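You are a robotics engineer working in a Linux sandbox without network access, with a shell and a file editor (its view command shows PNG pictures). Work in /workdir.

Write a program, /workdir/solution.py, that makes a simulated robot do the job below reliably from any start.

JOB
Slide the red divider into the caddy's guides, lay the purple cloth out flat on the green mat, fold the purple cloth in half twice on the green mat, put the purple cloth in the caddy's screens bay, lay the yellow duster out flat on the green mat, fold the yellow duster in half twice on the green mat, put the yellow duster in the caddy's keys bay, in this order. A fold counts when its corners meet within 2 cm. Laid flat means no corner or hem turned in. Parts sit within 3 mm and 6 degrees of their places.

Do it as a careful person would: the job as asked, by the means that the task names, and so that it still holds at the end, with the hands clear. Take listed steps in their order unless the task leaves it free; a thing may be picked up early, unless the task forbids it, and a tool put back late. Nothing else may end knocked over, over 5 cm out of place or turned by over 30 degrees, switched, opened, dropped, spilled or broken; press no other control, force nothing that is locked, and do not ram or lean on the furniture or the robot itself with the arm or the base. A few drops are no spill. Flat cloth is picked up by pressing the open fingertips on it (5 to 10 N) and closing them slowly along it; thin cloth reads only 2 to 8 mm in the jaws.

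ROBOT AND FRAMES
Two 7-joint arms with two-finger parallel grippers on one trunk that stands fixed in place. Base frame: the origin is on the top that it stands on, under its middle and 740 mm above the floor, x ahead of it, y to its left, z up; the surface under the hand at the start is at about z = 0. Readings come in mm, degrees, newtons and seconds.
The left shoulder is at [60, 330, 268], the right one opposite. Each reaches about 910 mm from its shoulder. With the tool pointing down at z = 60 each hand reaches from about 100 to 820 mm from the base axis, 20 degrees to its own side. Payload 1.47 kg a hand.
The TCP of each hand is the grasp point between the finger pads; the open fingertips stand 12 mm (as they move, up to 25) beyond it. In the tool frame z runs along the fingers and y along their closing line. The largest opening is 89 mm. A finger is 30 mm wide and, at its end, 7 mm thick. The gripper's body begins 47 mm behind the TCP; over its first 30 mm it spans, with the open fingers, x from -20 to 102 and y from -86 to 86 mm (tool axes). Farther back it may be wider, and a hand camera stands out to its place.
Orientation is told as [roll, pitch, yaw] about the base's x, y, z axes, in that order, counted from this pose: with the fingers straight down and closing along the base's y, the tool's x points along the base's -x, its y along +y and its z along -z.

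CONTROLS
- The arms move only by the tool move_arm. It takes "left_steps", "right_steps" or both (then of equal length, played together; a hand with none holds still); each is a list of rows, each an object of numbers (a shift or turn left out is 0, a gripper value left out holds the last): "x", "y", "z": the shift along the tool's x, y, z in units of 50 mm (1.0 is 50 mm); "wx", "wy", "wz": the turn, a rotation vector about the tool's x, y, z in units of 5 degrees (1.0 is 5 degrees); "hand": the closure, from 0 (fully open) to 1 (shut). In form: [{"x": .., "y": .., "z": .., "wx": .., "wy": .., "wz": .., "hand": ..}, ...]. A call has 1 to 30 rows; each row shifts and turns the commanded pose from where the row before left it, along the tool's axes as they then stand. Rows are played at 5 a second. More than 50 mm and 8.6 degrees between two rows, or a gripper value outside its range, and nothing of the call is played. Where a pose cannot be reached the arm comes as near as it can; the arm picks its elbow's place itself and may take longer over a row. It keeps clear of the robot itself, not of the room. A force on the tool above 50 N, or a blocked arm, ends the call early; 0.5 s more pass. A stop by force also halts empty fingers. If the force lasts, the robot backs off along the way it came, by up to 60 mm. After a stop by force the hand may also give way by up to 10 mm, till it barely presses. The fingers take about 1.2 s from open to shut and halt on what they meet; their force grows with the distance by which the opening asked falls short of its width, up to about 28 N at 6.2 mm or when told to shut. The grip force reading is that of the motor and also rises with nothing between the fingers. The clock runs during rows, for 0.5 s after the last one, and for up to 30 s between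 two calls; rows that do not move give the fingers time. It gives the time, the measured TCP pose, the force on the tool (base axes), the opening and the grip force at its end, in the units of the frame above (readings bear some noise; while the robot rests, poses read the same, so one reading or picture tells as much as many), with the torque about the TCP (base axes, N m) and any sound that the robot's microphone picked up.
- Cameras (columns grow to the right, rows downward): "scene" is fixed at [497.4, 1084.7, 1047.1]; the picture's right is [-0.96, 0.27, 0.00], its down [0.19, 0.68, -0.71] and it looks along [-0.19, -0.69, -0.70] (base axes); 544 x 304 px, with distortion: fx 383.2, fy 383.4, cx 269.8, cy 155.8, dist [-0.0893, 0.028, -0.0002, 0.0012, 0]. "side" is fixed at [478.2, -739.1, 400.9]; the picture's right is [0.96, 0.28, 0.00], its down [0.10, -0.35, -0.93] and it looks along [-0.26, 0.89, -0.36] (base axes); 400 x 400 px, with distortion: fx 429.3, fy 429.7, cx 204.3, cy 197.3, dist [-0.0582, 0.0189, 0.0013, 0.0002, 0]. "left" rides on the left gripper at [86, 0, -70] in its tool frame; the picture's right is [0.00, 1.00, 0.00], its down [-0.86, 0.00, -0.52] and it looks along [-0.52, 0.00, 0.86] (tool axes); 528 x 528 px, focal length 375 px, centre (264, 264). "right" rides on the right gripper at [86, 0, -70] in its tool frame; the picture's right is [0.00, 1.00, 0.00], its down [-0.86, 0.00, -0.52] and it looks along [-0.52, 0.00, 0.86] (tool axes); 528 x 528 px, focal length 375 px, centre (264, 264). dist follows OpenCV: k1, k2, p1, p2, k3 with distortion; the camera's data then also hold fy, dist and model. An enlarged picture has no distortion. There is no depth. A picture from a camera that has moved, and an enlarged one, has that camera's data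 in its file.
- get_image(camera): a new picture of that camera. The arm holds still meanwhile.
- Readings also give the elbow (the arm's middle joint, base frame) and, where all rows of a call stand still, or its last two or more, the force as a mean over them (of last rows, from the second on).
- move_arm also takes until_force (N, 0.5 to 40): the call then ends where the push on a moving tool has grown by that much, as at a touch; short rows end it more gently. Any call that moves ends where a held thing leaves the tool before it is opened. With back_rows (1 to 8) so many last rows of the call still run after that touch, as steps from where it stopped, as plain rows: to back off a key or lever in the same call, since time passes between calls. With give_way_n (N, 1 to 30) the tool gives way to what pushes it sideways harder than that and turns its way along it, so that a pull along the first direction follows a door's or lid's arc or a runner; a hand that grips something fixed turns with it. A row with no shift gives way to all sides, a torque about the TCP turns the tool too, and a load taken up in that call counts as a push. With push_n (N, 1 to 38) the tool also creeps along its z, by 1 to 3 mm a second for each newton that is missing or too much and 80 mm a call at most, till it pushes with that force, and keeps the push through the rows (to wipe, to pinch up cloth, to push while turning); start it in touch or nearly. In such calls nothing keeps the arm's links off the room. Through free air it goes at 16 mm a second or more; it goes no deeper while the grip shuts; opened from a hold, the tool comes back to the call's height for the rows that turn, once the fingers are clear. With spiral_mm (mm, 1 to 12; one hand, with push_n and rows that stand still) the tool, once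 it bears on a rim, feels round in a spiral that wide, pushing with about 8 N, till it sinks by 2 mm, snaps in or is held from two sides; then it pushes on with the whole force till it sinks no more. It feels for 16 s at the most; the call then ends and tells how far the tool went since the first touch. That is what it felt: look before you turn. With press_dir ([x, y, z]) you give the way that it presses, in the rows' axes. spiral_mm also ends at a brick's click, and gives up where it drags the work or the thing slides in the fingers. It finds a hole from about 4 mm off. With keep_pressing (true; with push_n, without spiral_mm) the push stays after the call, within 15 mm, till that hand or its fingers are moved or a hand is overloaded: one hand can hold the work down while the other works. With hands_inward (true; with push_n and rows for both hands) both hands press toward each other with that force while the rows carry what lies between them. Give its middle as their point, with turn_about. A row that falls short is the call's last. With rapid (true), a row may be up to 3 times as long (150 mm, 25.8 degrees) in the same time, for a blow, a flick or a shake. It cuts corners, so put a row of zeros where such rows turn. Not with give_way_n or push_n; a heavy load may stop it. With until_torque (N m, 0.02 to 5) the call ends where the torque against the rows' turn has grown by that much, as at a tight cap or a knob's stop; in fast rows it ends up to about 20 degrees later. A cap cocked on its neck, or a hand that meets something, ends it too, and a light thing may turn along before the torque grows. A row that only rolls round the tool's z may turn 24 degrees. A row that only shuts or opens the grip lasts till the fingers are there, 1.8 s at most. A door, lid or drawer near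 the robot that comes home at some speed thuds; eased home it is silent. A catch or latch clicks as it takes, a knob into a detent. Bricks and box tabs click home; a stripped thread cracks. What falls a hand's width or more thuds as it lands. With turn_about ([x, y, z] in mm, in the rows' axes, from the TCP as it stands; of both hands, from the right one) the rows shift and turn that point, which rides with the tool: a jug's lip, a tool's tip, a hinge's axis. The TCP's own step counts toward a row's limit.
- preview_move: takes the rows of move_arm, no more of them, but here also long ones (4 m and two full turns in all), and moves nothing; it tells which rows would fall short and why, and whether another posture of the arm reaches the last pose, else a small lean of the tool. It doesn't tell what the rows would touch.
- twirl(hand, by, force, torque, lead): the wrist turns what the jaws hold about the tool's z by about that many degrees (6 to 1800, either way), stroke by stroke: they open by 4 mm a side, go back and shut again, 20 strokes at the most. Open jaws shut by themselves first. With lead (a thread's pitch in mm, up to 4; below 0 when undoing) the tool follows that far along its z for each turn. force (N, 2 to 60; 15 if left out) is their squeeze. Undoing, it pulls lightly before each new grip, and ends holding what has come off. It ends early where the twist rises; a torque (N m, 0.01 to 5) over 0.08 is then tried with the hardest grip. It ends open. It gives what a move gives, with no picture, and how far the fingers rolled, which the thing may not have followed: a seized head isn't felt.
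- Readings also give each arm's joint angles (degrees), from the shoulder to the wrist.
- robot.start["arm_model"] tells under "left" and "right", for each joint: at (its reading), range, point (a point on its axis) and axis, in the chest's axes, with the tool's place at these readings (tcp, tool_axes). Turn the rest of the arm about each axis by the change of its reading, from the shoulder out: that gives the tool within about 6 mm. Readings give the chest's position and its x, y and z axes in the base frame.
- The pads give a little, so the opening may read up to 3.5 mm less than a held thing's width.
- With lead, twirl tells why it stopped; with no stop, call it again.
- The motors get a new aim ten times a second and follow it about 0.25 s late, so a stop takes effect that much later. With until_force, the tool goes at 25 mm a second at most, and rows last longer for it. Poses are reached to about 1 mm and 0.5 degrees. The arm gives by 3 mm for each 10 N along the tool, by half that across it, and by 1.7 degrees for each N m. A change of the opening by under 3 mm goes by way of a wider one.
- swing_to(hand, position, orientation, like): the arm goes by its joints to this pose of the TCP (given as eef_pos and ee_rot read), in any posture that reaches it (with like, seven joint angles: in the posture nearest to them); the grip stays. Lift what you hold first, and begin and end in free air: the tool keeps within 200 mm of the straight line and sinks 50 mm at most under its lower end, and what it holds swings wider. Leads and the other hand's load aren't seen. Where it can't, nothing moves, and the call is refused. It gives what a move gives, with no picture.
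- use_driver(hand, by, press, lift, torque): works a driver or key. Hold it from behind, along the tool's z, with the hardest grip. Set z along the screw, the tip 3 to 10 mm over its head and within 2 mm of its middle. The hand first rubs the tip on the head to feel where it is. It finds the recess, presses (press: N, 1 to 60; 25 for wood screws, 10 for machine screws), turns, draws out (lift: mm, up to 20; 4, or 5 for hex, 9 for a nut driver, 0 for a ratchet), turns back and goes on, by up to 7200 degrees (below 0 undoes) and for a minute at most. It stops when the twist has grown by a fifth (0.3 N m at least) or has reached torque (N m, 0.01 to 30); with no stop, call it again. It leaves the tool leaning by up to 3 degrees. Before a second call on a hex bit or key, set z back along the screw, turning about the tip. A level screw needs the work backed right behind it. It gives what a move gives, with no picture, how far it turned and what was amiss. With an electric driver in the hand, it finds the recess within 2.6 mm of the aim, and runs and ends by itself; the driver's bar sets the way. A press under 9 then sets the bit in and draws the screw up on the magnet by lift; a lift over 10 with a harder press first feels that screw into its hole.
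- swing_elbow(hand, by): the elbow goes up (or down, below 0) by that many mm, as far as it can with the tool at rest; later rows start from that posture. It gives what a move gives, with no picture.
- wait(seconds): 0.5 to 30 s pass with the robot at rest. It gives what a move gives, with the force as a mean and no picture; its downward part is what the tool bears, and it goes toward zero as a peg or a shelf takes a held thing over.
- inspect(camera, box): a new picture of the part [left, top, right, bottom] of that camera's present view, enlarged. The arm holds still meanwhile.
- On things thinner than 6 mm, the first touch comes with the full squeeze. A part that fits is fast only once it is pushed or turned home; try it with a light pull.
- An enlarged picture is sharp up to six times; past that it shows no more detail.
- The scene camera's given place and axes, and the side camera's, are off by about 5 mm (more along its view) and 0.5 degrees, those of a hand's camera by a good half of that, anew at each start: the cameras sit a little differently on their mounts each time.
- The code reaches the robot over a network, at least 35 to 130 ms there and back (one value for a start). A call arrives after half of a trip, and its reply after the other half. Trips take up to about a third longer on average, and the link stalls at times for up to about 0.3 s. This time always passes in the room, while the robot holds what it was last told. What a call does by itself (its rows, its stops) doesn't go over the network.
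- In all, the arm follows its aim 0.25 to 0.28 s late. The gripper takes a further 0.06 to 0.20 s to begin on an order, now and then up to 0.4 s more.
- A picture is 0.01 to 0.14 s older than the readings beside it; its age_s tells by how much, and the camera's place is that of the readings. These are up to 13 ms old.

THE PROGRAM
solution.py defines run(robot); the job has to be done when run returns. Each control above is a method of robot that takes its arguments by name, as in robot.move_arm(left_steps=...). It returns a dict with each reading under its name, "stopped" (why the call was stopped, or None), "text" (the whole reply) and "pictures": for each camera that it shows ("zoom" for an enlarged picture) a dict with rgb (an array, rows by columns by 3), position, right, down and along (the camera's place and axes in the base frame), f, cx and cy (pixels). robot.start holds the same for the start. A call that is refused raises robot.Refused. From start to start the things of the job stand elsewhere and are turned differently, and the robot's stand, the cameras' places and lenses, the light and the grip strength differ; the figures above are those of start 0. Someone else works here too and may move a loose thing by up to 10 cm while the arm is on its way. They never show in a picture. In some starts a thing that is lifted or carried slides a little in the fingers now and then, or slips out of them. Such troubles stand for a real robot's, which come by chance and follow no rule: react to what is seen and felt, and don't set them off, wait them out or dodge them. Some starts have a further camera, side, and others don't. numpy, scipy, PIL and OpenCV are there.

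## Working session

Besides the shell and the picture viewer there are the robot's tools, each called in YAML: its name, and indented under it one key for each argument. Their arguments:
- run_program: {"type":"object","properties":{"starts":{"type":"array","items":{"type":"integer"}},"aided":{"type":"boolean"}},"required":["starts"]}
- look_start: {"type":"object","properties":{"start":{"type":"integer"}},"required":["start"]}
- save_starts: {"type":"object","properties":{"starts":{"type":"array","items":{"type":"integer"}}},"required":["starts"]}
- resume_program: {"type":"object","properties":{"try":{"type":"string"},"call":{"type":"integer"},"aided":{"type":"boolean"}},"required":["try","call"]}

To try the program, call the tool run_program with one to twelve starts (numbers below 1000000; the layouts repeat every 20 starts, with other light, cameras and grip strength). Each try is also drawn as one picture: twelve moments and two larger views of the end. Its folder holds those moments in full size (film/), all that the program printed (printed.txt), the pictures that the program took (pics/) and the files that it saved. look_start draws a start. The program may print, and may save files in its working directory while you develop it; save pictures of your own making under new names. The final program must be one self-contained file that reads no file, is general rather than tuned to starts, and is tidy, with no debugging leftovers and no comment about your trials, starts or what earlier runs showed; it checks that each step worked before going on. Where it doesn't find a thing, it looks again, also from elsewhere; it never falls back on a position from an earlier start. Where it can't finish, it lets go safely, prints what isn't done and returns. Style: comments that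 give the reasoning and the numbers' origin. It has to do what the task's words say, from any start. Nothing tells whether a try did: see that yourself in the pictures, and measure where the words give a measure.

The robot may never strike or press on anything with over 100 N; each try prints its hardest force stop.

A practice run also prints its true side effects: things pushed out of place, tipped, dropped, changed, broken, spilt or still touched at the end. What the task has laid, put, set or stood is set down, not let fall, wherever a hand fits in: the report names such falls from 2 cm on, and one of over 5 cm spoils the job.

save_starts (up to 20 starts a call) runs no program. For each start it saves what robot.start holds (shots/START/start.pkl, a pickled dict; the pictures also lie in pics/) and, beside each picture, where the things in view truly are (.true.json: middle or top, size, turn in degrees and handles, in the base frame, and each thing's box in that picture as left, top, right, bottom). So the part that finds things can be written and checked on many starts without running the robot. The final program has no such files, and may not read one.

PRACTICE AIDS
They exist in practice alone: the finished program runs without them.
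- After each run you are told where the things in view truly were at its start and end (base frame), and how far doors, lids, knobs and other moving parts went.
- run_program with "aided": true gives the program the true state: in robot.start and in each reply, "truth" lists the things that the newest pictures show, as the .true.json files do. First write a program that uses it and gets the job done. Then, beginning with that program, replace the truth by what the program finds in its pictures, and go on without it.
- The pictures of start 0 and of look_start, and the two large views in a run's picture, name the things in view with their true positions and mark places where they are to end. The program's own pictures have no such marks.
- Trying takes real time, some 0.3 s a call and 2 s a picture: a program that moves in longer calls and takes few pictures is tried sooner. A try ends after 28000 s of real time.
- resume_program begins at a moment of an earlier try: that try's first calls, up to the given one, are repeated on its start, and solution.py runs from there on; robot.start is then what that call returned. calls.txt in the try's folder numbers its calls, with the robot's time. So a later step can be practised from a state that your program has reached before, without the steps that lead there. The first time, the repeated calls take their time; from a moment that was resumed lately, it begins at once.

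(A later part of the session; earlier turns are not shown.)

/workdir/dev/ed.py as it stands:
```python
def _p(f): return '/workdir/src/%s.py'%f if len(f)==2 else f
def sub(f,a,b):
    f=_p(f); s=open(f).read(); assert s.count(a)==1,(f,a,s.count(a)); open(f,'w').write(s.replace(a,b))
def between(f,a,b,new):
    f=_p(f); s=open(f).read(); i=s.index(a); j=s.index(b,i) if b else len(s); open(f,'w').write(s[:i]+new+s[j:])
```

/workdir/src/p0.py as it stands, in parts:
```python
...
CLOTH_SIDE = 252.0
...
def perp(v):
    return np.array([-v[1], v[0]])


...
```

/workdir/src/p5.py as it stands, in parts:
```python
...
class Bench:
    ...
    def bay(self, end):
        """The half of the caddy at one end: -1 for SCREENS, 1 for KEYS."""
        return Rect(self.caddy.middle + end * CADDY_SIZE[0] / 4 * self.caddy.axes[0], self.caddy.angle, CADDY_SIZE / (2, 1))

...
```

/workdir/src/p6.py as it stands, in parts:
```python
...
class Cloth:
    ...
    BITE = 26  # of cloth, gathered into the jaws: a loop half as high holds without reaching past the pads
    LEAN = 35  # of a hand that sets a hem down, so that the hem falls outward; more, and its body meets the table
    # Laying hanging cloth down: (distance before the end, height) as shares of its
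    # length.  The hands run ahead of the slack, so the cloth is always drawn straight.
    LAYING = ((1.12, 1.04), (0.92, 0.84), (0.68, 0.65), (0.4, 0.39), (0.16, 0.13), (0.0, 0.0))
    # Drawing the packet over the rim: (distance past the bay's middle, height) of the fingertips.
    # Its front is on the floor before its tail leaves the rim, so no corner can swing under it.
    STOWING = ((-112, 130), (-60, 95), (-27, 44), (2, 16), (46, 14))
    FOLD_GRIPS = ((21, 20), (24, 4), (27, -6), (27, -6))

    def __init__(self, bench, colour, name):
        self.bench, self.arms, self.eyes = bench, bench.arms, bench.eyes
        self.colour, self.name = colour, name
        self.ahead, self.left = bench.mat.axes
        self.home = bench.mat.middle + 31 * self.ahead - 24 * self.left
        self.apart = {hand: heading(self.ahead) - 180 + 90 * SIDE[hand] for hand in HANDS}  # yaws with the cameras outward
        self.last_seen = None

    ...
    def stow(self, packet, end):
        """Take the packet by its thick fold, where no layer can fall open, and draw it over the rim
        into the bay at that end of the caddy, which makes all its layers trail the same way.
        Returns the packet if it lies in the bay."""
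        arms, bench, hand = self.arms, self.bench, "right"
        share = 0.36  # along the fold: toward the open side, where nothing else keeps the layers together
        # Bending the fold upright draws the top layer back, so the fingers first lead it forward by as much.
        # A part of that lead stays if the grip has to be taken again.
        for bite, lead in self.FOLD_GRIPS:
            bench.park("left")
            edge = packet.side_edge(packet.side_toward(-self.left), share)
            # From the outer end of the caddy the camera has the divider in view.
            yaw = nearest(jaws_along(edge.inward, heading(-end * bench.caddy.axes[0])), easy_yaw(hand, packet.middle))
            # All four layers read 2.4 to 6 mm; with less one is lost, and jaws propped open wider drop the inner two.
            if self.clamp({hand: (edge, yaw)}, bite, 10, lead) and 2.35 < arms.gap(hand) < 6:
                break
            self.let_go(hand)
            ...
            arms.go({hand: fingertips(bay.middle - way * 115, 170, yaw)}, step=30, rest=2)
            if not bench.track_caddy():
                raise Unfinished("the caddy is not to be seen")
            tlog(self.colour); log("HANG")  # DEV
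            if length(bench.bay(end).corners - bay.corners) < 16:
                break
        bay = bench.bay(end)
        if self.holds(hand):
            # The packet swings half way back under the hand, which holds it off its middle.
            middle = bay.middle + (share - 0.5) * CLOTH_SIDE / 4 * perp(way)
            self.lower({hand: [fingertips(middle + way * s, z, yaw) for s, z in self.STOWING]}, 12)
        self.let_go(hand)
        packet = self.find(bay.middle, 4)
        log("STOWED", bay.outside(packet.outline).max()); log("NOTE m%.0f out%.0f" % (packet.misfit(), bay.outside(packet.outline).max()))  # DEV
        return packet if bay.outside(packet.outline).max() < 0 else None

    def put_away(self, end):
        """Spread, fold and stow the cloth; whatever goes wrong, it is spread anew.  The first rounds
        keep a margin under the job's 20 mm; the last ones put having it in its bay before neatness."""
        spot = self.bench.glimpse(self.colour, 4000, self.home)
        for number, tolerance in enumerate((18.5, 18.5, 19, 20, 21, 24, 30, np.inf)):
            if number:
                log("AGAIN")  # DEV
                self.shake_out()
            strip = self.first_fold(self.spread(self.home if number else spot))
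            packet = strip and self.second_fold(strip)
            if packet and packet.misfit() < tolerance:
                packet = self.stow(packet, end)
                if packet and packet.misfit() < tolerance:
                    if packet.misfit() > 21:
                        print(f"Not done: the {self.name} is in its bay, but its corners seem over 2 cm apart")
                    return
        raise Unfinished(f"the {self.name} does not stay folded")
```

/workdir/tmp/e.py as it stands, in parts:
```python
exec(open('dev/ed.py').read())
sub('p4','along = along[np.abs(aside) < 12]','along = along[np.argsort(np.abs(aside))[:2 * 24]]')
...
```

```bash
cd /workdir && cat src/p0.py src/p1.py src/p2.py src/p3.py
```

```text
"""Fit the divider into the caddy, then spread, fold and stow both cloths.

Everything is found with the two hand cameras, which are first calibrated on
the edges of the mat.  Each step is checked by touch or by sight and is done
again if it has not worked.  Lengths are in mm, angles in degrees, forces in N.
"""
import contextlib
import itertools
from collections import namedtuple

import cv2
import numpy as np
from scipy.ndimage import gaussian_filter1d, gaussian_laplace, maximum_filter1d
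from scipy.optimize import least_squares
from scipy.spatial import cKDTree
from scipy.spatial.transform import Rotation

# The robot, from its description.
HANDS = ("left", "right")
OTHER = {"left": "right", "right": "left"}
SIDE = {"left": 1.0, "right": -1.0}
SHOULDER = {hand: np.array([60.0, 330.0 * SIDE[hand]]) for hand in HANDS}
TOOL_DOWN = np.diag([-1.0, 1.0, -1.0])
CAMERA_IN_TOOL = np.array([86.0, 0.0, -70.0])
WIDE_OPEN = 89.0
FINGERTIP = 25.0  # beyond the TCP, with the fingers less than half open
NEAREST_REACH = 198.0  # nearer to the shoulder, an upright hand meets its own arm

# The things of the job, measured in hand camera pictures.
MAT_TOP = 2.0
CADDY_SIZE = np.array([360.0, 180.0])
CADDY_FLOOR, CADDY_RIM, GUIDE_TOP = 4.0, 45.0, 43.0
GUIDE_SPAN = 164.5  # between the middles of the two pairs of ribs
# The divider as two boxes (middle, size) about the middle of its lower edge.
DIVIDER_PLATE = np.array([[0, 0, 20.0], [171.0, 3.5, 40.0]])
DIVIDER_TAB = np.array([[0, 0, 49.0], [59.0, 11.5, 16.0]])
STAND_SIZE = np.array([120.0, 44.0])
CLOTH_SIDE = 252.0
CLOTH_LAYER = 1.5


class Unfinished(Exception):
    """A step cannot be completed; the message says why."""


# ------------------------------------------------------------------ geometry

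def length(v):
    return float(np.linalg.norm(v))


def unit(v):
    return np.asarray(v, float) / (length(v) + 1e-12)


def heading(v):
    return float(np.degrees(np.arctan2(v[1], v[0])))


def toward(angle):
    return np.array([np.cos(np.radians(angle)), np.sin(np.radians(angle))])


def perp(v):
    return np.array([-v[1], v[0]])


def at(xy, z):
    return np.array([xy[0], xy[1], z], float)


def nearest(angle, to, period=360.0):
    """The equivalent of an angle that lies nearest to another one."""
    return to + (angle - to + period / 2) % period - period / 2


def turned(vector):
    """The matrix of a rotation vector."""
    return Rotation.from_rotvec(vector, degrees=True).as_matrix()


def area(outline):
    return cv2.contourArea(outline.astype(np.float32))


class Rect(namedtuple("Rect", "middle angle size")):
    """A rectangle on the table; size[0] runs along angle."""

    @classmethod
    def around(cls, points):
        middle, size, angle = cv2.minAreaRect(np.asarray(points, np.float32))
        if size[0] < size[1]:
            size, angle = size[::-1], angle + 90
        return cls(np.array(middle), angle, np.array(size))

    @property
    def axes(self):
        return np.array([toward(self.angle), toward(self.angle + 90)])

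    @property
    def corners(self):
        return self.middle + np.array([[1, 1], [-1, 1], [-1, -1], [1, -1]]) * self.size / 2 @ self.axes

    def outside(self, points):
        """How far points lie outside the rectangle (negative: inside)."""
        return (np.abs((points - self.middle) @ self.axes.T) - self.size / 2).max(-1)


# The table in front of the robot, as far as the hands reach; things beyond it are not the job's.
WORKPLACE = Rect(np.array([370.0, 60.0]), 0.0, np.array([620.0, 1280.0]))


# ---------------------------------------------------------------------- arms

# A waypoint of one hand; what is left out stays as it was.  lean is the way
# (x, y) that the wrist stands off the TCP, with the angle as its length.
Way = namedtuple("Way", "place yaw lean gap z rows", defaults=(None,) * 5 + (1,))
UPRIGHT = (0.0, 0.0)


def tool_axes(yaw, lean):
    return turned([-lean[1], lean[0], 0]) @ turned([0, 0, yaw]) @ TOOL_DOWN


def yaw_and_lean(axes):
    up = -axes[:, 2]
    lean = unit(up[:2]) * np.degrees(np.arccos(np.clip(up[2], -1, 1)))
    return heading(-(turned([lean[1], -lean[0], 0]) @ axes)[:, 0]), lean


def easy_yaw(hand, place):
    """The yaw at which the wrist is in the middle of its 350 degrees of travel."""
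    return heading(np.asarray(place)[:2] - SHOULDER[hand]) - 180


class Arms:
    """Moves the hands through waypoints given in the base frame."""

    def __init__(self, robot):
        self.robot = robot
        self.reply = robot.start
        self.aim = {hand: self.measured(hand) for hand in HANDS}

    def frame(self, hand):
        """The measured place and axes of the tool."""
        turn = Rotation.from_euler("xyz", self.reply[hand + "_ee_rot"], degrees=True)
        return np.array(self.reply[hand + "_eef_pos"], float), turn.as_matrix() @ TOOL_DOWN

    def measured(self, hand):
        place, axes = self.frame(hand)
        yaw, lean = yaw_and_lean(axes)
        return np.array([*place, nearest(yaw, easy_yaw(hand, place)), *lean])

    def place(self, hand):
        return self.aim[hand][:3].copy()

    def yaw(self, hand):
        return self.aim[hand][3]

    def gap(self, hand):
        return self.reply[hand + "_opening"]

    def squeezes(self, hand):
        """Whether the jaws are shut on something; empty, they read 0.5 mm or less."""
        return self.reply[hand + "_grip_force"] > 5 and 0.7 < self.gap(hand) < 20

    def force(self, hand):
        return np.array(self.reply[hand + "_contact_force"])

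    def rows(self, paths, step, turn):
        """Cut the hands' paths into rows of at most that step and turn."""
        paths = {hand: [path] if isinstance(path, Way) else path for hand, path in paths.items()}
        now = {hand: self.aim[hand].copy() for hand in paths}
        rows = {hand: [] for hand in paths}
        for ways in itertools.zip_longest(*paths.values(), fillvalue=Way()):
            goals, count = [], 1
            for hand, way in zip(paths, ways):
                goal = now[hand].copy()
                for first, value in ((0, way.place), (2, way.z), (3, way.yaw), (4, way.lean)):
                    if value is not None:
                        goal[first:first + np.size(value)] = value
                change = goal - now[hand]
                count = int(np.ceil(max(count, way.rows, length(change[:3]) / step, length(change[3:]) / turn)))
                goals.append(goal)
            for hand, way, goal in zip(paths, ways, goals):
                poses = np.linspace(now[hand], goal, count + 1)
                for a, b in zip(poses, poses[1:]):
                    axes = tool_axes(a[3], a[4:])
                    shift = axes.T @ (b - a)[:3]
                    spin = Rotation.from_matrix(axes.T @ tool_axes(b[3], b[4:])).as_rotvec(degrees=True)
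                    row = dict(zip(("x", "y", "z", "wx", "wy", "wz"), map(float, [*shift / 50, *spin / 5])))
                    if way.gap is not None:
                        row["hand"] = float(np.clip(1 - way.gap / WIDE_OPEN, 0, 1))
                    rows[hand].append(row)
                now[hand] = goal
        return rows, now

    def can(self, paths):
        """Whether the arms reach all these waypoints."""
        rows, _ = self.rows(paths, 400, 60)
        try:
            reply = self.robot.preview_move(**{hand + "_steps": r[:30] for hand, r in rows.items()})
        except self.robot.Refused:
            return False
        if "fall short" in reply["text"]: log("   preview", len(next(iter(rows.values()))), reply["text"][:250].replace("\n", " | "))  # DEV
        return "fall short" not in reply["text"]

    def go(self, paths, step=45.0, turn=8.0, rest=0, **options):
        """Follow the paths, then stand for rest rows.  False if they were cut short."""
        rows, goals = self.rows(paths, step, turn)
        rows = {hand: r + [{"x": 0.0}] * rest for hand, r in rows.items()}
        for first in range(0, max(map(len, rows.values())), 30):
            steps = {hand + "_steps": r[first:first + 30] for hand, r in rows.items()}
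            self.reply = self.robot.move_arm(**steps, **options)
            log_move(self, steps, goals, options)  # DEV
            if self.reply["stopped"]:
                break
        arrived = not self.reply["stopped"]
        for hand, goal in goals.items():
            # Rows go on from the last aim, unless the arm did not get there.
            seen = self.measured(hand)
            if "push_n" in options:
                goal[2] = seen[2]
            lack = length(seen[:3] - goal[:3]) - 0.3 * length(self.force(hand))  # it gives 3 mm for 10 N
            if self.reply["stopped"] or lack > 8:
                goal, arrived = seen, False
            elif rest and lack > 1.5:
                goal[:3] = seen[:3]
            self.aim[hand] = goal
        return arrived

    def travel(self, hand, path):
        """Go to a pose in free air.  An arm whose posture bars the way is swung back to that of the start."""
        if self.go({hand: path}, rest=2) or self.go({hand: path[-1]}, rest=2):
            return
        goal = self.rows({hand: path[-1]}, 45, 8)[1][hand]
        if length(goal[:3] - self.place(hand)) > 30:
            turn = Rotation.from_matrix(tool_axes(goal[3], goal[4:]) @ TOOL_DOWN).as_euler("xyz", degrees=True)
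            log("NOTE swing")  # DEV
            with contextlib.suppress(self.robot.Refused):
                self.reply = self.robot.swing_to(hand=hand, position=goal[:3].tolist(), orientation=turn.tolist(),
                                                 like=[float(a) for a in self.robot.start[hand + "_joint angles"]])
            self.aim[hand] = self.measured(hand)

    def settle(self, hand, spot, yaw):
        """Stand a hand upright over a spot more exactly than one move does (1 mm, 0.5
        degrees), by adding to its aim what it is seen to lack."""
        for _ in range(3):
            seen = self.measured(hand)
            if length(seen[:2] - spot) < 0.45 and length(seen[3:] - (yaw, 0, 0)) < 0.3:
                return
            self.aim[hand] = seen
            self.go({hand: Way(spot, yaw, UPRIGHT)}, step=10, rest=1)


# ------------------------------------------------------------------- cameras

# Each colour as a score that is positive on it, from r = (R - G) / sum and
# b = (B - G) / sum with the table balanced to grey.  The limits lie half way
# between the table (0, 0) or the mat (-0.15, -0.05) and purple (0.06, 0.19),
# yellow (0.08, -0.24) or red (0.33, 0); second terms shut out wood and blue.
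COLOURS = {
    "green": lambda r, b: np.minimum(-r - 0.07, 0.04 - b),
    "purple": lambda r, b: np.minimum(b + 0.3 * r - 0.08, r + 0.09),
    "yellow": lambda r, b: np.minimum(-b - 0.14, -b - 1.7 * r),
    "red": lambda r, b: r - 0.12 - np.abs(b),
}


class Picture:
    """A picture with its camera; mount corrects the camera's place and axes."""

    def __init__(self, raw, mount=np.zeros(6), white=None):
        self.raw = raw
        rgb = cv2.GaussianBlur(raw["rgb"].astype(np.float32), (0, 0), 0.7)
        if white is None:
            pale = (rgb.min(2) > 0.7 * rgb.max(2)) & (rgb.min(2) > 60)
            white = np.median(rgb[pale], 0) if pale.any() else np.ones(3)
        self.white = white
        self.rgb = (rgb * white.mean() / white).astype(np.float32)
        self.centre = np.array([raw["cx"], raw["cy"]])
        self.remount(mount)

    def remount(self, mount):
        axes = np.array([self.raw[name] for name in ("right", "down", "along")]).T
        self.place = self.raw["position"] + axes @ mount[:3]
        self.axes = axes @ turned(mount[3:])

    def pixels(self, points):
        local = (points - self.place) @ self.axes
        return self.centre + self.raw["f"] * local[..., :2] / np.maximum(local[..., 2:], 1)

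    def rays(self, pixels):
        return (pixels - self.centre) / self.raw["f"] @ self.axes.T[:2] + self.axes[:, 2]

    def on_level(self, pixels, z):
        rays = self.rays(pixels)
        return self.place[:2] + rays[..., :2] * (z - self.place[2]) / np.minimum(rays[..., 2:], -1e-3)

    def margin(self, pixels):
        """How many pixels from the picture's border."""
        return np.minimum(pixels, self.rgb.shape[1::-1] - pixels).min(-1)

    def plan(self, rect, z, scale):
        """A level rectangle's brightness, with scale pixels a mm, and each pixel's place."""
        u, v = ((np.arange(n) - (n - 1) / 2) / scale for n in np.round(rect.size * scale).astype(int))
        places = rect.middle + np.dstack(np.meshgrid(u, v)) @ rect.axes
        pixels = self.pixels(np.dstack([places, np.full(places.shape[:2], z)])) - 0.5
        return cv2.remap(self.rgb.mean(2), pixels.astype(np.float32), None, cv2.INTER_LINEAR), places

    def score(self, colour):
        red, green, blue = cv2.split(self.rgb)
        total = red + green + blue + 20  # 20 keeps the grain of dark parts colourless
        return COLOURS[colour]((red - green) / total, (blue - green) / total)

    def blobs(self, colour, z, least):
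        """Outlines, in fractions of pixels, of the patches of over least mm2, largest first."""
        score = self.score(colour)
        slope = np.dstack(np.gradient(score)[::-1])
        mask = cv2.morphologyEx((score > 0).astype(np.uint8), cv2.MORPH_CLOSE, np.ones((3, 3)))
        found = []
        for contour in cv2.findContours(mask, cv2.RETR_EXTERNAL, cv2.CHAIN_APPROX_NONE)[0]:
            u, v = contour[:, 0].T
            to_edge = -slope[v, u] * (score[v, u] / ((slope[v, u] ** 2).sum(1) + 1e-9))[:, None]
            pixels = contour[:, 0] + 0.5 + np.clip(to_edge, -1, 1)
            places = self.on_level(pixels, z)
            if WORKPLACE.outside(places.mean(0)) < 0 and area(places) > least:
                found.append(pixels)
        return sorted(found, key=area, reverse=True)


class Eyes:
    """The two hand cameras."""

    def __init__(self, robot, arms):
        self.robot, self.arms = robot, arms
        self.mount = {hand: np.zeros(6) for hand in HANDS}
        self.white = dict.fromkeys(HANDS)

    def snap(self, hand, point=None, width=None):
        """A picture from where the hand is, enlarged to that width round a point if one is given."""
        if point is None:
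            raw = self.robot.get_image(camera=hand)["pictures"][hand]
        else:
            whole = self.robot.start["pictures"][hand]
            whole = FIRST_PICS[hand]  # DEV
            size = len(whole["rgb"])
            place, axes = self.arms.frame(hand)
            x, y, z = (point - place) @ axes - CAMERA_IN_TOOL
            scale = whole["f"] / (0.86 * z - 0.52 * x)  # 0.86, 0.52: the camera's tilt on the hand
            half = np.clip(scale * width / 2, size / 12, size / 2)
            middle = np.clip(size / 2 + scale * np.array([y, -0.86 * x - 0.52 * z]), half, size - half)
            box = [int(v) for v in (*middle - half, *middle + half)]
            raw = self.robot.inspect(camera=hand, box=box)["pictures"]["zoom"]
        keep(hand, raw, self)  # DEV
        return Picture(raw, self.mount[hand], self.white[hand])

    def go_to(self, hand, camera, yaw=None, pitch=19.0, gap=WIDE_OPEN):
        """Put the camera at a place.  At a pitch of 19 degrees the part of the
        picture that the fingers leave free is centred straight below it."""
        yaw = easy_yaw(hand, camera) if yaw is None else nearest(yaw, easy_yaw(hand, camera))
        lean = toward(yaw) * pitch
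        self.arms.travel(hand, [Way(camera - tool_axes(yaw, lean) @ CAMERA_IN_TOOL, yaw, lean, gap)])

    def look(self, hand, *view, **options):
        self.go_to(hand, *view, **options)
        return self.snap(hand)

    def calibrate(self, hand, spot):
        """Find the camera's true mount, as that for which the mat's edges seen from
        four sides fall on one rectangle.  Returns the rectangle."""
        turns = np.array([120, 40, -40, -120])
        if self.arms.yaw(hand) < easy_yaw(hand, spot):
            turns = -turns
        pictures = [self.look(hand, at(spot, height), easy_yaw(hand, spot) + turn, pitch)
                    for turn, pitch, height in zip(turns, (14, 34, 30, 12), (370, 290, 400, 330))]
        self.white[hand] = np.median([p.white / p.white.mean() for p in pictures], 0)
        pictures = [p for p in pictures if p.blobs("green", MAT_TOP, 30000)]
        if len(pictures) < 3:
            return None
        edges = [p.blobs("green", MAT_TOP, 30000)[0] for p in pictures]
        edges = [e[p.margin(e) > 4][::3] for p, e in zip(pictures, edges)]

        def places(mount):
            for picture in pictures:
                picture.remount(mount)
            return np.vstack([p.on_level(e, MAT_TOP) for p, e in zip(pictures, edges)])

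        def misfit(x, used):
            # The mount is known to within about 3 mm and 0.3 degrees.
            expected = x[:6] / [3, 3, 3, 0.3, 0.3, 0.3]
            return np.r_[Rect(x[6:8], x[8], x[9:]).outside(places(x[:6])[used]), expected]

        mat = Rect.around(places(np.zeros(6)))
        x = np.r_[np.zeros(6), mat.middle, mat.angle, mat.size]
        for limit in (12, 4, 1.5):  # sheds the edges of whatever hides a part of the mat
            used = np.abs(misfit(x, slice(None))[:-6]) < limit
            x = least_squares(misfit, x, args=(used,)).x
        self.mount[hand] = x[:6]
        log("CALIB", hand, np.round(x, 2).tolist(), used.mean(), misfit(x, used).std())  # DEV
        return Rect(x[6:8], x[8], x[9:]) if used.mean() > 0.5 else None


# ------------------------------------------------- seeing the caddy and divider

def caddy_by_labels(picture):
    """The caddy, roughly, from the two words on its floor; its angle points from SCREENS to KEYS."""
    grey, places = picture.plan(Rect(picture.place[:2], 0.0, np.array([600, 600])), CADDY_FLOOR, 1.0)
    ground = cv2.morphologyEx(grey, cv2.MORPH_CLOSE, np.ones((9, 9)))
    ink = ((grey < 0.85 * ground) & (ground > 50)).astype(np.uint8)
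    joined = cv2.morphologyEx(ink, cv2.MORPH_CLOSE, cv2.getStructuringElement(cv2.MORPH_ELLIPSE, (9, 9)))
    contours = cv2.findContours(joined, cv2.RETR_LIST, cv2.CHAIN_APPROX_SIMPLE)[0]
    words = [Rect.around(places[c[:, 0, 1], c[:, 0, 0]]) for c in contours if cv2.contourArea(c) > 400]
    pairs = []
    for screens, keys in itertools.permutations(words, 2):
        # SCREENS is 94 x 14 mm and KEYS 80 x 22 mm, side by side and 180 mm apart.
        line = keys.middle - screens.middle
        misfit = length(screens.size - (94, 14)) + length(keys.size - (80, 22)) + abs(length(line) - 180)
        misfit += sum(abs(nearest(word.angle - heading(line) - 90, 0, 180)) for word in (screens, keys))
        pairs.append((misfit, Rect(screens.middle + line / 2, heading(line), CADDY_SIZE)))
        if misfit < 40: log("  labels", misfit, screens, keys)  # DEV
    misfit, caddy = min(pairs, key=lambda pair: pair[0], default=(np.inf, None))
    return caddy if misfit < 20 else None


def guide_near(picture, spot, outward):
    """The middle of the pair of ribs near a spot: two bright tops of 8 x 3 mm round a 5 mm slot."""
    scale = 8
    grey, places = picture.plan(Rect(spot, outward, np.array([34, 44])), GUIDE_TOP, scale)
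    pattern = np.zeros((15 * scale, 10 * scale), np.float32)
    for first in (2, 10):
        pattern[first * scale:(first + 3) * scale, scale:9 * scale] = 1
    match = cv2.matchTemplate(grey, cv2.GaussianBlur(pattern, (0, 0), 2), cv2.TM_CCOEFF_NORMED)
    _, best, _, (u, v) = cv2.minMaxLoc(match)
    log("  guide", best, places[v:v + len(pattern), u:u + pattern.shape[1]].mean((0, 1)))  # DEV
    return places[v:v + len(pattern), u:u + pattern.shape[1]].mean((0, 1)) if best > 0.5 else None


def standing(spot, angle):
    """The pose (place, axes) of a divider that stands at a spot."""
    return at(spot, CADDY_FLOOR), turned([0, 0, angle])


def off_divider(picture, pixels, place, axes):
    """About how many mm each pixel lies outside the silhouette of a divider in this pose."""
    signs = np.array(list(itertools.product((-0.5, 0.5), repeat=3)))
    distances = []
    for middle, size in (DIVIDER_PLATE, DIVIDER_TAB):
        corners = picture.pixels(place + (middle + signs * size) @ axes.T)
        hull = corners[cv2.convexHull(corners.astype(np.float32), returnPoints=False)[:, 0]]
        normals = np.array([unit(perp(a - b)) for a, b in zip(hull, np.roll(hull, -1, 0))])
        distances.append((pixels @ normals.T - (hull * normals).sum(1)).max(1))
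    return np.min(distances, 0) * length(place + axes @ DIVIDER_TAB[0] - picture.place) / picture.raw["f"]


def fit_divider(pictures, guesses, free=range(6)):
    """The divider's pose (place, axes) that best explains the red outlines, or None.
    free lists which of its own three shifts and three turns may differ from a guess."""
    outlines = [(p, np.vstack(blobs)) for p in pictures for blobs in [p.blobs("red", 30, 25)] if blobs]
    outlines = [(p, px[p.margin(px) > 3][::2]) for p, px in outlines]
    if not outlines:
        return None
    fits = []
    for place, axes in guesses:
        def pose(x):
            change = np.zeros(6)
            change[list(free)] = x
            return place + axes @ change[:3], axes @ turned(change[3:])

        def off(x):
            return np.concatenate([off_divider(p, px, *pose(x)) for p, px in outlines])

        def misfit(x, soft):
            # An outline inside the silhouette may only be the edge of something in front.
            distance = off(x)
            limit = np.where(distance > 0, 4 * soft, soft)
            return np.r_[distance / np.hypot(1, distance / limit), 0.01 * x]

        x = np.zeros(len(free))
        for soft in (8, 2, 0.5):
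            x = least_squares(misfit, x, args=(soft,), diff_step=1e-3, max_nfev=25).x
        fits.append((np.mean(np.abs(off(x)) < 1) - 2 * np.mean(off(x) > 2), pose(x)))
    share, best = max(fits, key=lambda fit: fit[0])
    log("  divider fit", [round(float(f[0]), 2) for f in fits], best[0], Rotation.from_matrix(best[1]).as_euler("xyz", degrees=True))  # DEV
    return best if share > 0.35 else None
```

```bash
cd /workdir && cat src/p4.py src/p5.py
```

```text
# ------------------------------------------------------------ seeing a cloth

# A place on a cloth's outline and the way into the cloth from there.
Edge = namedtuple("Edge", "place inward")


class Shape:
    """A cloth as seen from above."""

    def __init__(self, picture, pixels, z):
        self.picture, self.z = picture, z
        self.whole = picture.margin(pixels).min() > 2
        points = picture.on_level(pixels, z)
        if cv2.contourArea(points.astype(np.float32), True) < 0:
            points = points[::-1]
        points = gaussian_filter1d(points, 1.0, axis=0, mode="wrap")
        points = np.vstack([points, points[:1]])
        way = np.r_[0, np.cumsum(np.linalg.norm(np.diff(points, axis=0), axis=1))]
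        # Anticlockwise, a point for each mm.
        self.outline = np.stack([np.interp(np.arange(way[-1]), way, c) for c in points.T], 1)
        self.middle = self.outline.mean(0)
        self.cover = area(self.outline) / CLOTH_SIDE ** 2
        self.corners = self.fit_corners()

    def fit_corners(self):
        """Where the lines through the middle parts of the four sides meet, anticlockwise."""
        corners = Rect.around(self.outline).corners
        for _ in range(2):
            normals, offsets = [], []
            for a, b in zip(corners, np.roll(corners, -1, 0)):
                along, depth = ((self.outline - a) @ v / length(b - a) ** 2 for v in (b - a, perp(b - a)))
                side = self.outline[(np.abs(along - 0.5) < 0.36) & (depth < 0.2)]
                if len(side) < 20:
                    return corners
                line = cv2.fitLine(side.astype(np.float32), cv2.DIST_L1, 0, 0.01, 0.01)[:, 0]
                normals.append(perp(line[:2]))
                offsets.append(normals[-1] @ line[2:])
            if max(abs(normals[i - 1] @ normals[i]) for i in range(4)) > 0.4:
                return corners
            corners = np.array([np.linalg.solve([normals[i - 1], normals[i]], [offsets[i - 1], offsets[i]])
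                                for i in range(4)], float)
        return corners

    def sides(self):
        """The lengths of the sides; side i runs from corner i to the next."""
        return np.linalg.norm(np.roll(self.corners, -1, 0) - self.corners, axis=1)

    def missing(self):
        """How far the cloth stays short of each corner."""
        return cKDTree(self.outline).query(self.corners)[0]

    def crooked(self):
        """How far each hem strays from its line."""
        lines = np.linspace(self.corners, np.roll(self.corners, -1, 0), 41)[5:-5]
        return cKDTree(self.outline).query(lines)[0].max(0)

    def side_edge(self, i, share=0.5):
        """The point at that share of side i."""
        a, b = self.corners[i % 4], self.corners[(i + 1) % 4]
        return Edge(a + (b - a) * share, unit(perp(b - a)))

    def side_toward(self, direction):
        return int(np.argmax((self.corners + np.roll(self.corners, -1, 0)) @ direction))

    def crossings(self, spot, direction):
        """Where a band, 24 mm wide, through a spot leaves the cloth: along a direction and against it."""
        along, aside = ((self.outline - spot) @ np.array([direction, perp(direction)]).T).T
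        along = along[np.argsort(np.abs(aside))[:2 * 24]]
        return np.array([spot + direction * np.median(along[way * (along - along.mean()) > 0]) for way in (1, -1)])

    def ledge(self, edge):
        """How far inside an edge the hem of an upper layer lies, or 0.  It shows as a shadow with a
        bright line behind it, which differ by 6 % or more; wrinkles and grain make under 4 %."""
        bands = [Rect(edge.place + 35 * toward(angle), angle, np.array([64, 36])) for angle in heading(edge.inward) + np.arange(-12, 13, 4)]
        profiles = [self.picture.plan(band, self.z, 2)[0].mean(0) for band in bands]
        # 67 makes a sharp step read as its height.
        steps = (-67 * gaussian_filter1d(np.log1p(profiles), 3, order=3)).max(0)[6:]
        log("LEDGE %.3f" % steps.max(), 6 + steps.argmax() / 2)  # DEV
        return 6 + steps.argmax() / 2 if steps.max() > 0.048 else 0

    def misfit(self):
        """About how far the corners of a cloth folded twice are apart: layers that lie askew
        make the rectangle around it larger and leave a part of that rectangle bare."""
        rect, side = Rect.around(self.outline), CLOTH_SIDE / 2
        # A layer that has fallen back by over 23 mm shows as an edge; the weave alone reaches 8 times the median.
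        inside = self.picture.plan(rect._replace(size=np.maximum(rect.size - 2 * 23, 10)), self.z, 2)[0]
        edges = np.abs(gaussian_laplace(np.log1p(inside), 2))
        fallen = 23 * (edges.max() > 12 * np.median(edges))
        return np.abs(rect.size - side).max() + (rect.size.prod() - area(self.outline)) / side + fallen

    def point(self, index):
        return self.outline[np.mod(index, len(self.outline))]

    def index(self, place):
        return int(np.argmin(np.linalg.norm(self.outline - place, axis=1)))

    def turns(self, reach):
        """By how much the outline turns at each point, taken over that reach to either side."""
        a, b = self.outline - np.roll(self.outline, reach, 0), np.roll(self.outline, -reach, 0) - self.outline
        return np.degrees(np.arctan2(a[:, 0] * b[:, 1] - a[:, 1] * b[:, 0], (a * b).sum(1)))

    def tips(self):
        """The indices at which the outline turns by over 35 degrees."""
        turns = (self.turns(8) + self.turns(20)) / 2
        return np.flatnonzero((turns == maximum_filter1d(turns, 31, mode="wrap")) & (turns > 35))

    def cornerlike(self, tip):
        """The cloth's own corners stand far out and are square at any reach (78 degrees, with blur)."""
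        return length(self.point(tip) - self.middle) - sum(abs(self.turns(reach)[tip] - 78) for reach in (8, 16, 24))

    def hem(self, tip, way, inset):
        """The edge at that inset from a tip, going anticlockwise (way 1) or clockwise (-1)."""
        edge = self.point(tip + way * (max(6, inset - 16) + np.arange(32)))
        inward, middle = way * unit(perp(edge[-1] - edge[0])), self.point(tip + way * inset)
        return Edge(middle + inward * ((edge - middle) @ inward).min(), inward)

    def bulge(self, first, count):
        """How far a stretch of the outline strays from its chord."""
        points = self.point(first + np.sign(count) * np.arange(abs(count) + 1)) - self.point(first)
        return np.abs(points @ unit(perp(points[-1]))).max()

    def straight(self, tip, way):
        """How far the outline runs straight from a tip."""
        return next((count for count in range(20, 140, 4) if self.bulge(tip, way * count) > 7), 140) - 8

    def bare_sides(self):
        """The stretches (flaw, first tip, last tip) that look like a whole side between square corners."""
        found = []
        for first, last in itertools.permutations(self.tips(), 2):
            chord, count = self.point(last) - self.point(first), (last - first) % len(self.outline)
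            if abs(length(chord) - CLOTH_SIDE + 8) < 28 and count < 1.15 * CLOTH_SIDE:
                skew = max(abs((self.point(tip + way * reach) - self.point(tip)) @ unit(chord))
                           for tip, way in ((first, -1), (last, 1)) for reach in (20, 45))
                found.append((self.bulge(first, count) + skew + abs(length(chord) - CLOTH_SIDE + 4) / 2, first, last))
        log("BARE", [(round(f), self.point(a).round().tolist(), self.point(b).round().tolist()) for f, a, b in found])  # DEV
        return [side for side in found if side[0] < 42]

# ------------------------------------------------------------- the workplace

class Bench:
    """What all steps share: the arms, the cameras and where the mat and caddy are."""

    def __init__(self, robot):
        self.arms = Arms(robot)
        self.eyes = Eyes(robot, self.arms)
        self.mat = self.caddy = self.stand = None

    def park(self, *hands):
        """Take hands up and to their own sides, out of the other's way and view."""
        for hand in hands:
            now, spot = self.arms.place(hand), at(SHOULDER[hand] + (290, 190), 260)
            if length(now - spot) > 15:
                self.arms.travel(hand, [Way(z=max(now[2], 130)), Way(spot, easy_yaw(hand, spot), UPRIGHT)])

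    def leave(self):
        """Set down on the mat whatever the hands still hold, and take them clear."""
        spots = {hand: self.mat.middle + (0, 105 * SIDE[hand]) for hand in HANDS if self.arms.squeezes(hand)}
        if spots:
            self.arms.go({hand: [Way(z=220), Way(spot, easy_yaw(hand, spot), UPRIGHT)] for hand, spot in spots.items()}, step=20)
            self.arms.go({hand: Way(z=FINGERTIP + 12) for hand in spots}, step=5, until_force=4)
            self.arms.go({hand: Way(gap=40) for hand in spots})
        self.park(*HANDS)

    def scan(self, first, gap=WIDE_OPEN, hands=HANDS):
        """Pictures of the table: of one spot first, then of all of it, from two directions."""
        spots = [np.array([x, y], float) for x in (300, 460) for y in (-330, -90, 190, 480)]
        for turn in (0, 70):
            for spot in [first] + sorted(spots, key=lambda s: length(s - first)):
                hand = "left" if spot[1] > 90 else "right"
                if hand in hands:
                    self.park(OTHER[hand])
                    yield self.eyes.look(hand, at(spot, 430), easy_yaw(hand, spot) + turn, gap=gap)

    def sightings(self, colour, least, spot):
        """Places to look for a thing: where it is expected, then wherever a scan shows its colour."""
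        yield spot
        for picture in self.scan(spot):
            for pixels in picture.blobs(colour, 15, least)[:1]:
                yield picture.on_level(pixels, 15).mean(0)

    @staticmethod
    def reaches(hand, spot):
        return NEAREST_REACH < length(spot - SHOULDER[hand]) < 700

    def hand_for(self, spot):
        """The hand to work at a spot, with the other one parked."""
        hand = "left" if spot[1] > 0 and (self.reaches("left", spot) or not self.reaches("right", spot)) else "right"
        self.park(OTHER[hand])
        return hand

    def bay(self, end):
        """The half of the caddy at one end: -1 for SCREENS, 1 for KEYS."""
        return Rect(self.caddy.middle + end * CADDY_SIZE[0] / 4 * self.caddy.axes[0], self.caddy.angle, CADDY_SIZE / (2, 1))

    def room(self, spots):
        """The room that is left round a hand at these spots.  Its knuckles reach out 55 mm at the
        height of the caddy's walls and the divider, its fingers 28 mm at that of the divider's stand."""
        walls = self.caddy.outside(spots)
        divider = self.caddy._replace(size=CADDY_SIZE * (0, 1)).outside(spots)
        return np.min([np.abs(walls) - 55, divider - 55, self.stand.outside(spots) - 28], 0)

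    def free(self, spot):
        return self.room(spot) > 0

    def free_spot(self, shape, near):
        """A spot on a cloth that has room for the hand, as near to another as can be."""
        spots = (shape.middle + np.linspace(0, 0.8, 9)[:, None, None] * (shape.outline[::10] - shape.middle)).reshape(-1, 2)
        spot = spots[np.argmax(np.minimum(self.room(spots), 8) - np.linalg.norm(spots - near, axis=1) / 20)]
        if self.room(spot) < -15:
            raise Unfinished("there is no room for the fingers at the cloth")
        return spot

    def glimpse(self, colour, least, otherwise, hands=HANDS):
        """Where the pictures of the start show a colour within these hands' reach, as a first spot to look at."""
        for camera in ("left", "right", "scene", "side"):
            if camera in self.arms.robot.start["pictures"]:
                picture = Picture(self.arms.robot.start["pictures"][camera])
                for pixels in picture.blobs(colour, 15, least):
                    spot = picture.on_level(pixels, 15).mean(0)
                    if any(length(spot - SHOULDER[hand]) < 650 for hand in hands):
                        return spot
        return np.array(otherwise, float)

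    def find_mat(self):
        for picture in self.scan(self.glimpse("green", 60000, (350, 100))):
            for pixels in picture.blobs("green", MAT_TOP, 50000)[:1]:
                spot, seen = Rect.around(picture.on_level(pixels, MAT_TOP)).middle, []
                for hand in HANDS:
                    self.park(OTHER[hand])
                    seen.append(self.eyes.calibrate(hand, spot))
                if all(seen):
                    self.mat = Rect(seen[0].middle, nearest(seen[0].angle, 0, 90), seen[0].size)
                    return
        raise Unfinished("the green mat is not to be seen")

    def find_caddy(self, spot):
        """Find the empty caddy by its labels, then exactly by its guides.  The right hand keeps its grip."""
        for picture in self.scan(spot, None, ["right"]):
            rough = caddy_by_labels(picture)
            if rough is None:
                continue
            self.eyes.go_to("right", at(rough.middle, 260), nearest(rough.angle, -150, 180), gap=None)
            ends = []
            for outward in (rough.angle + 90, rough.angle - 90):
                near = rough.middle + toward(outward) * GUIDE_SPAN / 2
                ends.append(guide_near(self.eyes.snap("right", at(near, GUIDE_TOP), 70), near, outward))
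            if all(end is not None for end in ends) and abs(length(ends[0] - ends[1]) - GUIDE_SPAN) < 3:
                self.caddy = Rect(np.mean(ends, 0), heading(ends[0] - ends[1]) - 90, CADDY_SIZE)
                log("CADDY", self.caddy)  # DEV
                return True
        return False

    def track_caddy(self):
        """Find the caddy again by the divider in it, since a cloth may cover a label."""
        for picture in itertools.chain([self.eyes.snap("right")], self.scan(self.caddy.middle, None, ["right"])):
            for pixels in picture.blobs("red", 30, 600)[:1]:
                rough = Rect.around(picture.on_level(pixels, 30))
                pose = fit_divider([picture], [standing(self.caddy.middle, self.caddy.angle + 90),
                                               standing(rough.middle, rough.angle)], (0, 1, 5))
                if pose:
                    self.caddy = Rect(pose[0][:2], nearest(heading(pose[1][:, 1]), self.caddy.angle, 180), CADDY_SIZE)
                    return True
        return False


# ---------------------------------------------------------------- the divider

class Divider:
    """Takes the divider by its tab and slides it into the guides."""

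    HAND = "right"
    GRIP = 52.0  # TCP over the lower edge: the pads still cover the tab if it slides a little
    CARRY = CADDY_RIM + GRIP + 22  # clear of the rim even then

    def __init__(self, bench):
        self.bench, self.arms, self.eyes = bench, bench.arms, bench.eyes

    def find(self, spot):
        """The divider's pose from three views, and the first of them, which is from high above."""
        for place in self.bench.sightings("red", 600, spot):
            self.bench.park(OTHER[self.HAND])
            views = [self.eyes.look(self.HAND, at(place, 400))]
            for pixels in views[0].blobs("red", 30, 600)[:1]:
                rough = Rect.around(views[0].on_level(pixels, 30))
                yaw = nearest(rough.angle, easy_yaw(self.HAND, rough.middle), 180)
                views += [self.eyes.look(self.HAND, at(rough.middle + rough.axes[1] * aside, 270), yaw)
                          for aside in (-70, 70)]
                guess = [standing(rough.middle, rough.angle)]
                pose = fit_divider(views, guess, (0, 1, 2, 4, 5)) or fit_divider(views, guess)
                tlog("red divider")  # DEV
                if pose:
                    return *pose, views[0]
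        raise Unfinished("the red divider is not to be seen")

    @staticmethod
    def seated(place, axes, caddy):
        """Beside the ribs it would be 7 mm off the middle, on top of them 40 mm too high."""
        return (length(place[:2] - caddy.middle) < 3.5 and abs(place[2] - CADDY_FLOOR) < 5
                and abs(axes[:2, 0] @ caddy.axes[1]) > np.cos(np.radians(2.2)))

    def held(self):
        return 8 < self.arms.gap(self.HAND) < 15

    def let_go(self):
        self.arms.go({self.HAND: [Way(gap=40), Way(z=150)]})

    def pick(self, place, axes):
        hand, arms = self.HAND, self.arms
        yaw, lean = yaw_and_lean(axes @ TOOL_DOWN)
        yaw = nearest(yaw, easy_yaw(hand, place), 180)
        grip = place + axes[:, 2] * self.GRIP
        arms.go({hand: Way(grip + 60 * axes[:, 2], yaw, lean if length(lean) > 3 else UPRIGHT, 40)}, rest=2)
        # It may have been moved while the hand was on its way.
        picture = self.eyes.snap(hand)
        blobs = picture.blobs("red", 30, 300)
        if not blobs or np.percentile(np.abs(off_divider(picture, blobs[0], place, axes)), 95) > 3:
            return False
        if arms.go({hand: Way(grip)}, step=10, until_force=6):
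            arms.go({hand: Way(gap=0)}, rest=1)
            if self.held():
                arms.go({hand: [Way(z=max(self.CARRY, grip[2] + 20)), Way(lean=UPRIGHT)]}, step=12)
        if not self.held():
            self.let_go()
        return self.held()

    def sight(self):
        """Carry it to the caddy.  Returns the hand's spot and yaw that put it over the slots, or None.
        The camera is straight over one end of the plate; with the plate a little to one side,
        the same picture shows that end and its guide, so the camera's own errors cancel."""
        hand, arms, bench = self.HAND, self.arms, self.bench
        for _ in range(3):
            caddy = bench.caddy
            yaw = nearest(caddy.angle + 90, easy_yaw(hand, caddy.middle), 180)
            outward = -toward(yaw)
            arms.go({hand: Way(at(caddy.middle + 13 * perp(outward), self.CARRY), yaw, UPRIGHT)}, step=20, rest=2)
            if not self.held():
                break
            near = caddy.middle + outward * GUIDE_SPAN / 2
            picture = self.eyes.snap(hand, at(near + 7 * perp(outward), GUIDE_TOP), 80)
            tlog("red divider")  # DEV
            guide = guide_near(picture, near, heading(outward))
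            levels = self.CARRY - self.GRIP + np.array([0, DIVIDER_PLATE[1, 2]])
            blobs = picture.blobs("red", levels[1], 30)
            labels = caddy_by_labels(self.eyes.snap(hand)) or caddy
            if blobs and guide is not None and length(guide - near) < 5 and abs(nearest(labels.angle - caddy.angle, 0)) < 1.5:
                # The outline is partly the upper edge's and partly the lower one's, so the plate
                # is what it covers on both levels.  Blur makes it 0.4 mm too long.
                edges = [picture.on_level(blobs[0], z) @ np.array([outward, perp(outward)]).T for z in levels]
                edges = [edge[edge[:, 0] > edge[:, 0].max() - 6] for edge in edges]
                low, high = np.max([e.min(0) for e in edges], 0), np.min([e.max(0) for e in edges], 0)
                end = outward * (high[0] - 0.4) + perp(outward) * (low[1] + high[1]) / 2
                now = arms.measured(hand)
                reach = turned([0, 0, yaw - now[3]])[:2, :2] @ (end - now[:2])
                log("SIGHT", guide + outward * (DIVIDER_PLATE[1, 0] - GUIDE_SPAN) / 2 - reach, reach)  # DEV
                return guide + outward * (DIVIDER_PLATE[1, 0] - GUIDE_SPAN) / 2 - reach, yaw
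            if not bench.find_caddy(caddy.middle):
                break
        return None

    def insert(self):
        """Lower it into the guides.  They leave 1 mm of play, so if it meets a rib or the rim it is
        tried again, swung a little about the end that was sighted or shifted along its length."""
        hand, arms = self.HAND, self.arms
        home = Way(z=CADDY_FLOOR + self.GRIP - 5)
        for stray in (1.0, 1.0, 1.8):
            aim = self.sight()
            if aim is None:
                break
            spot, yaw = aim
            for swing, along in stray * np.array([(0, 0), (0, -1.1), (0, 1.1), (0.5, 0), (-0.5, 0)]):
                arms.settle(hand, spot + toward(yaw + swing) * (GUIDE_SPAN / 2 + along) - toward(yaw) * GUIDE_SPAN / 2, yaw + swing)
                arms.go({hand: home}, step=4, until_force=3)
                height = arms.place(hand)[2]
                log("PROBE", swing, along, height - self.GRIP)  # DEV
                if height - self.GRIP < GUIDE_TOP - 12:
                    # Both ends are in; the guides lead it the rest of the way.
                    arms.go({hand: home}, step=2, until_force=6)
                    return True
                arms.go({hand: Way(z=height + 5)})
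            arms.go({hand: Way(z=self.CARRY)})
        return False

    def fit(self):
        bench, arms = self.bench, self.arms
        spot = bench.glimpse("red", 600, bench.mat.middle - (0, 250), [self.HAND])
        if not bench.find_caddy(spot - (0, 100)):
            raise Unfinished("the caddy and its guides are not to be seen")
        for _ in range(6):
            place, axes, view = self.find(spot)
            bench.stand = bench.stand or Rect(place[:2], heading(axes[:, 0]), STAND_SIZE)
            caddy = caddy_by_labels(view) or bench.caddy
            if self.seated(place, axes, caddy):
                bench.caddy = caddy
                return
            spot = place[:2]
            if not self.pick(place, axes):
                continue
            taken = Way(arms.place(self.HAND), arms.yaw(self.HAND), UPRIGHT)
            if not self.insert() and self.held():
                # Put it back, to take it anew.
                arms.go({self.HAND: taken}, step=20)
                arms.settle(self.HAND, spot, taken.yaw)
                arms.go({self.HAND: Way(z=self.GRIP)}, step=4, until_force=4)
            self.let_go()
            spot = arms.place(self.HAND)[:2]
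        raise Unfinished("the divider does not sit in the guides")
```

```bash
cd /workdir && mkdir -p old/src14 && cp src/p*.py old/src14/ && cat > tmp/e1.py <<'EOF'
exec(open('dev/ed.py').read())
sub('p6','''    FOLD_GRIPS = ((21, 20), (24, 4), (27, -6), (27, -6))
''','''    # Taking the packet by its fold: (bite, lead) for each try.  Bending the fold upright draws the top
    # layer back, so the fingers first lead it forward by as much.  That lead stays for the later tries.
    FOLD_GRIPS = ((21, 27), (24, 2), (27, -6), (27, -6))
''')
sub('p6','''        # Bending the fold upright draws the top layer back, so the fingers first lead it forward by as much.
        # A part of that lead stays if the grip has to be taken again.
''','')
sub('p6','''            # The packet swings half way back under the hand, which holds it off its middle.
            middle = bay.middle + (share - 0.5) * CLOTH_SIDE / 4 * perp(way)''','''            # The hand holds the packet off its middle, and it swings back by a third of that.
            middle = bay.middle + (share - 0.5) * CLOTH_SIDE / 3 * perp(way)''')
sub('p6','''                packet = self.stow(packet, end)
                if packet and packet.misfit() < tolerance:
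                    if packet.misfit() > 21:
''','''                stowed = self.stow(packet, end)
                # The dent that the fingers leave in the fold adds up to 8 mm to the measure.
                misfit = max(packet.misfit(), stowed.misfit() - 8) if stowed else np.inf
                if misfit < tolerance:
                    if misfit > 20:
''')
EOF
python3 tmp/e1.py; cat dev/fa.py | head -40
```

```text
import re,glob,sys
import numpy as np
R=[]
for run in sys.argv[1:]:
  for d in sorted(glob.glob('/workdir/runs/%s_*'%run),key=lambda d:int(d.split('start')[1])):
    j=0
    for l in open(d+'/log.txt'):
        if 'TRUTH' in l and '[[' in l: c=np.array(eval(re.search(r"\[\[.*\]\]",l).group(0))); op=l.split('open')[1].strip()
        if l.startswith('SHAPE') and 'corners' in l: k=np.array(eval(re.search(r"\[\[.*?\]\]",l).group(0))); s=l
        if l.startswith('FLAT'):
            e=np.linalg.norm(c[:,None,:2]-k,axis=2).min(1); S=np.linalg.norm((c-np.roll(c,1,0))[:,:2],axis=1)
            g=lambda n:np.array(re.search(n+r" \[(.*?)\]",s).group(1).split(),float)
            R.append((S.min(),'%s.%s %s off %d minside %d open %s | seen side %d miss %.1f crook %.1f cover %s'%(run,d.split('start')[1],s.split()[1],e.max(),S.min(),op,g('sides').min(),g('missing').max(),g('crooked').max(),s.split()[3])))
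R.sort(); print(len(R), np.percentile([r[0] for r in R],[10,25,50,75]))
for r in R[:24]: print(r[1])
import collections; print(sorted(collections.Counter(r[1].split('open ')[1][:4] for r in R).items()))
```

```bash
cd /workdir && sed 's/R\[:24\]/R/' dev/fa.py > tmp/fa2.py && python3 tmp/fa2.py 069 071 073 074 075 | awk '/seen/{m=$13>$15?$13:$15; print m, $0}' | sort -rn | head -32 | cut -c1-120
```

```text
side 075.31 k084 off 8 minside 235 open 0.96 top 18.0 | seen side 245 miss 4.9 crook 4.1 cover 1.00
side 075.30 k085 off 7 minside 239 open 0.96 top 14.0 | seen side 245 miss 4.7 crook 3.0 cover 0.99
side 075.29 k130 off 11 minside 243 open 0.98 top 18.0 | seen side 250 miss 6.0 crook 2.8 cover 1.01
side 075.28 k143 off 6 minside 252 open 1.00 top 13.0 | seen side 250 miss 2.5 crook 1.7 cover 1.02
side 075.27 k080 off 5 minside 245 open 0.97 top 12.0 | seen side 247 miss 6.2 crook 2.9 cover 1.00
side 075.26 k074 off 3 minside 244 open 0.97 top 16.0 | seen side 244 miss 3.6 crook 3.7 cover 0.99
side 075.25 k089 off 8 minside 239 open 0.95 top 16.0 | seen side 247 miss 5.3 crook 4.6 cover 0.99
side 075.24 k110 off 8 minside 239 open 0.97 top 15.0 | seen side 247 miss 3.2 crook 3.2 cover 1.01
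side 075.23 k081 off 10 minside 238 open 0.98 top 15.0 | seen side 248 miss 6.1 crook 3.0 cover 1.01
side 075.22 k086 off 5 minside 245 open 0.96 top 12.0 | seen side 246 miss 3.3 crook 3.1 cover 0.98
side 075.21 k081 off 7 minside 240 open 0.97 top 15.0 | seen side 246 miss 3.7 crook 2.9 cover 1.00
side 075.20 k074 off 7 minside 237 open 0.98 top 12.0 | seen side 241 miss 5.4 crook 2.6 cover 0.99
side 074.9 k098 off 16 minside 227 open 0.95 top 13.0 | seen side 242 miss 7.1 crook 3.6 cover 0.97
side 074.8 k073 off 5 minside 249 open 0.99 top 10.0 | seen side 249 miss 3.2 crook 1.7 cover 1.01
side 074.7 k117 off 13 minside 245 open 0.97 top 14.0 | seen side 247 miss 8.5 crook 6.2 cover 1.01
side 074.6 k085 off 8 minside 246 open 0.98 top 14.0 | seen side 248 miss 5.4 crook 3.8 cover 1.01
side 074.5 k081 off 11 minside 238 open 0.97 top 14.0 | seen side 246 miss 5.8 crook 2.9 cover 1.00
side 074.4 k087 off 9 minside 238 open 0.97 top 14.0 | seen side 248 miss 5.9 crook 3.8 cover 1.00
side 074.3 k097 off 7 minside 237 open 0.96 top 15.0 | seen side 243 miss 4.8 crook 3.5 cover 0.99
side 074.2 k085 off 10 minside 240 open 0.97 top 14.0 | seen side 247 miss 4.8 crook 2.8 cover 1.00
side 074.11 k078 off 8 minside 248 open 0.98 top 10.0 | seen side 247 miss 7.3 crook 2.7 cover 1.00
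side 074.10 k145 off 5 minside 248 open 0.99 top 14.0 | seen side 251 miss 6.1 crook 3.0 cover 1.01
side 074.1 k097 off 10 minside 242 open 0.96 top 15.0 | seen side 249 miss 5.7 crook 2.6 cover 1.00
side 074.0 k085 off 10 minside 239 open 0.96 top 14.0 | seen side 248 miss 6.4 crook 4.1 cover 1.00
side 073.55 k890 off 14 minside 235 open 0.95 top 21.0 | seen side 247 miss 7.5 crook 5.0 cover 0.99
side 073.55 k656 off 10 minside 234 open 0.92 top 27.0 | seen side 239 miss 4.3 crook 3.6 cover 0.96
side 073.55 k449 off 8 minside 248 open 0.97 top 17.0 | seen side 253 miss 6.7 crook 2.4 cover 1.02
side 073.55 k219 off 7 minside 248 open 0.98 top 10.0 | seen side 248 miss 6.0 crook 3.5 cover 1.01
side 073.55 k097 off 9 minside 243 open 0.95 top 16.0 | seen side 247 miss 3.7 crook 1.6 cover 0.99
side 073.54 k213 off 8 minside 238 open 0.97 top 15.0 | seen side 247 miss 4.4 crook 2.4 cover 1.00
side 073.54 k100 off 6 minside 243 open 0.96 top 16.0 | seen side 247 miss 3.3 crook 3.0 cover 0.99
side 073.53 k237 off 11 minside 233 open 0.96 top 14.0 | seen side 244 miss 5.6 crook 2.8 cover 0.99
```

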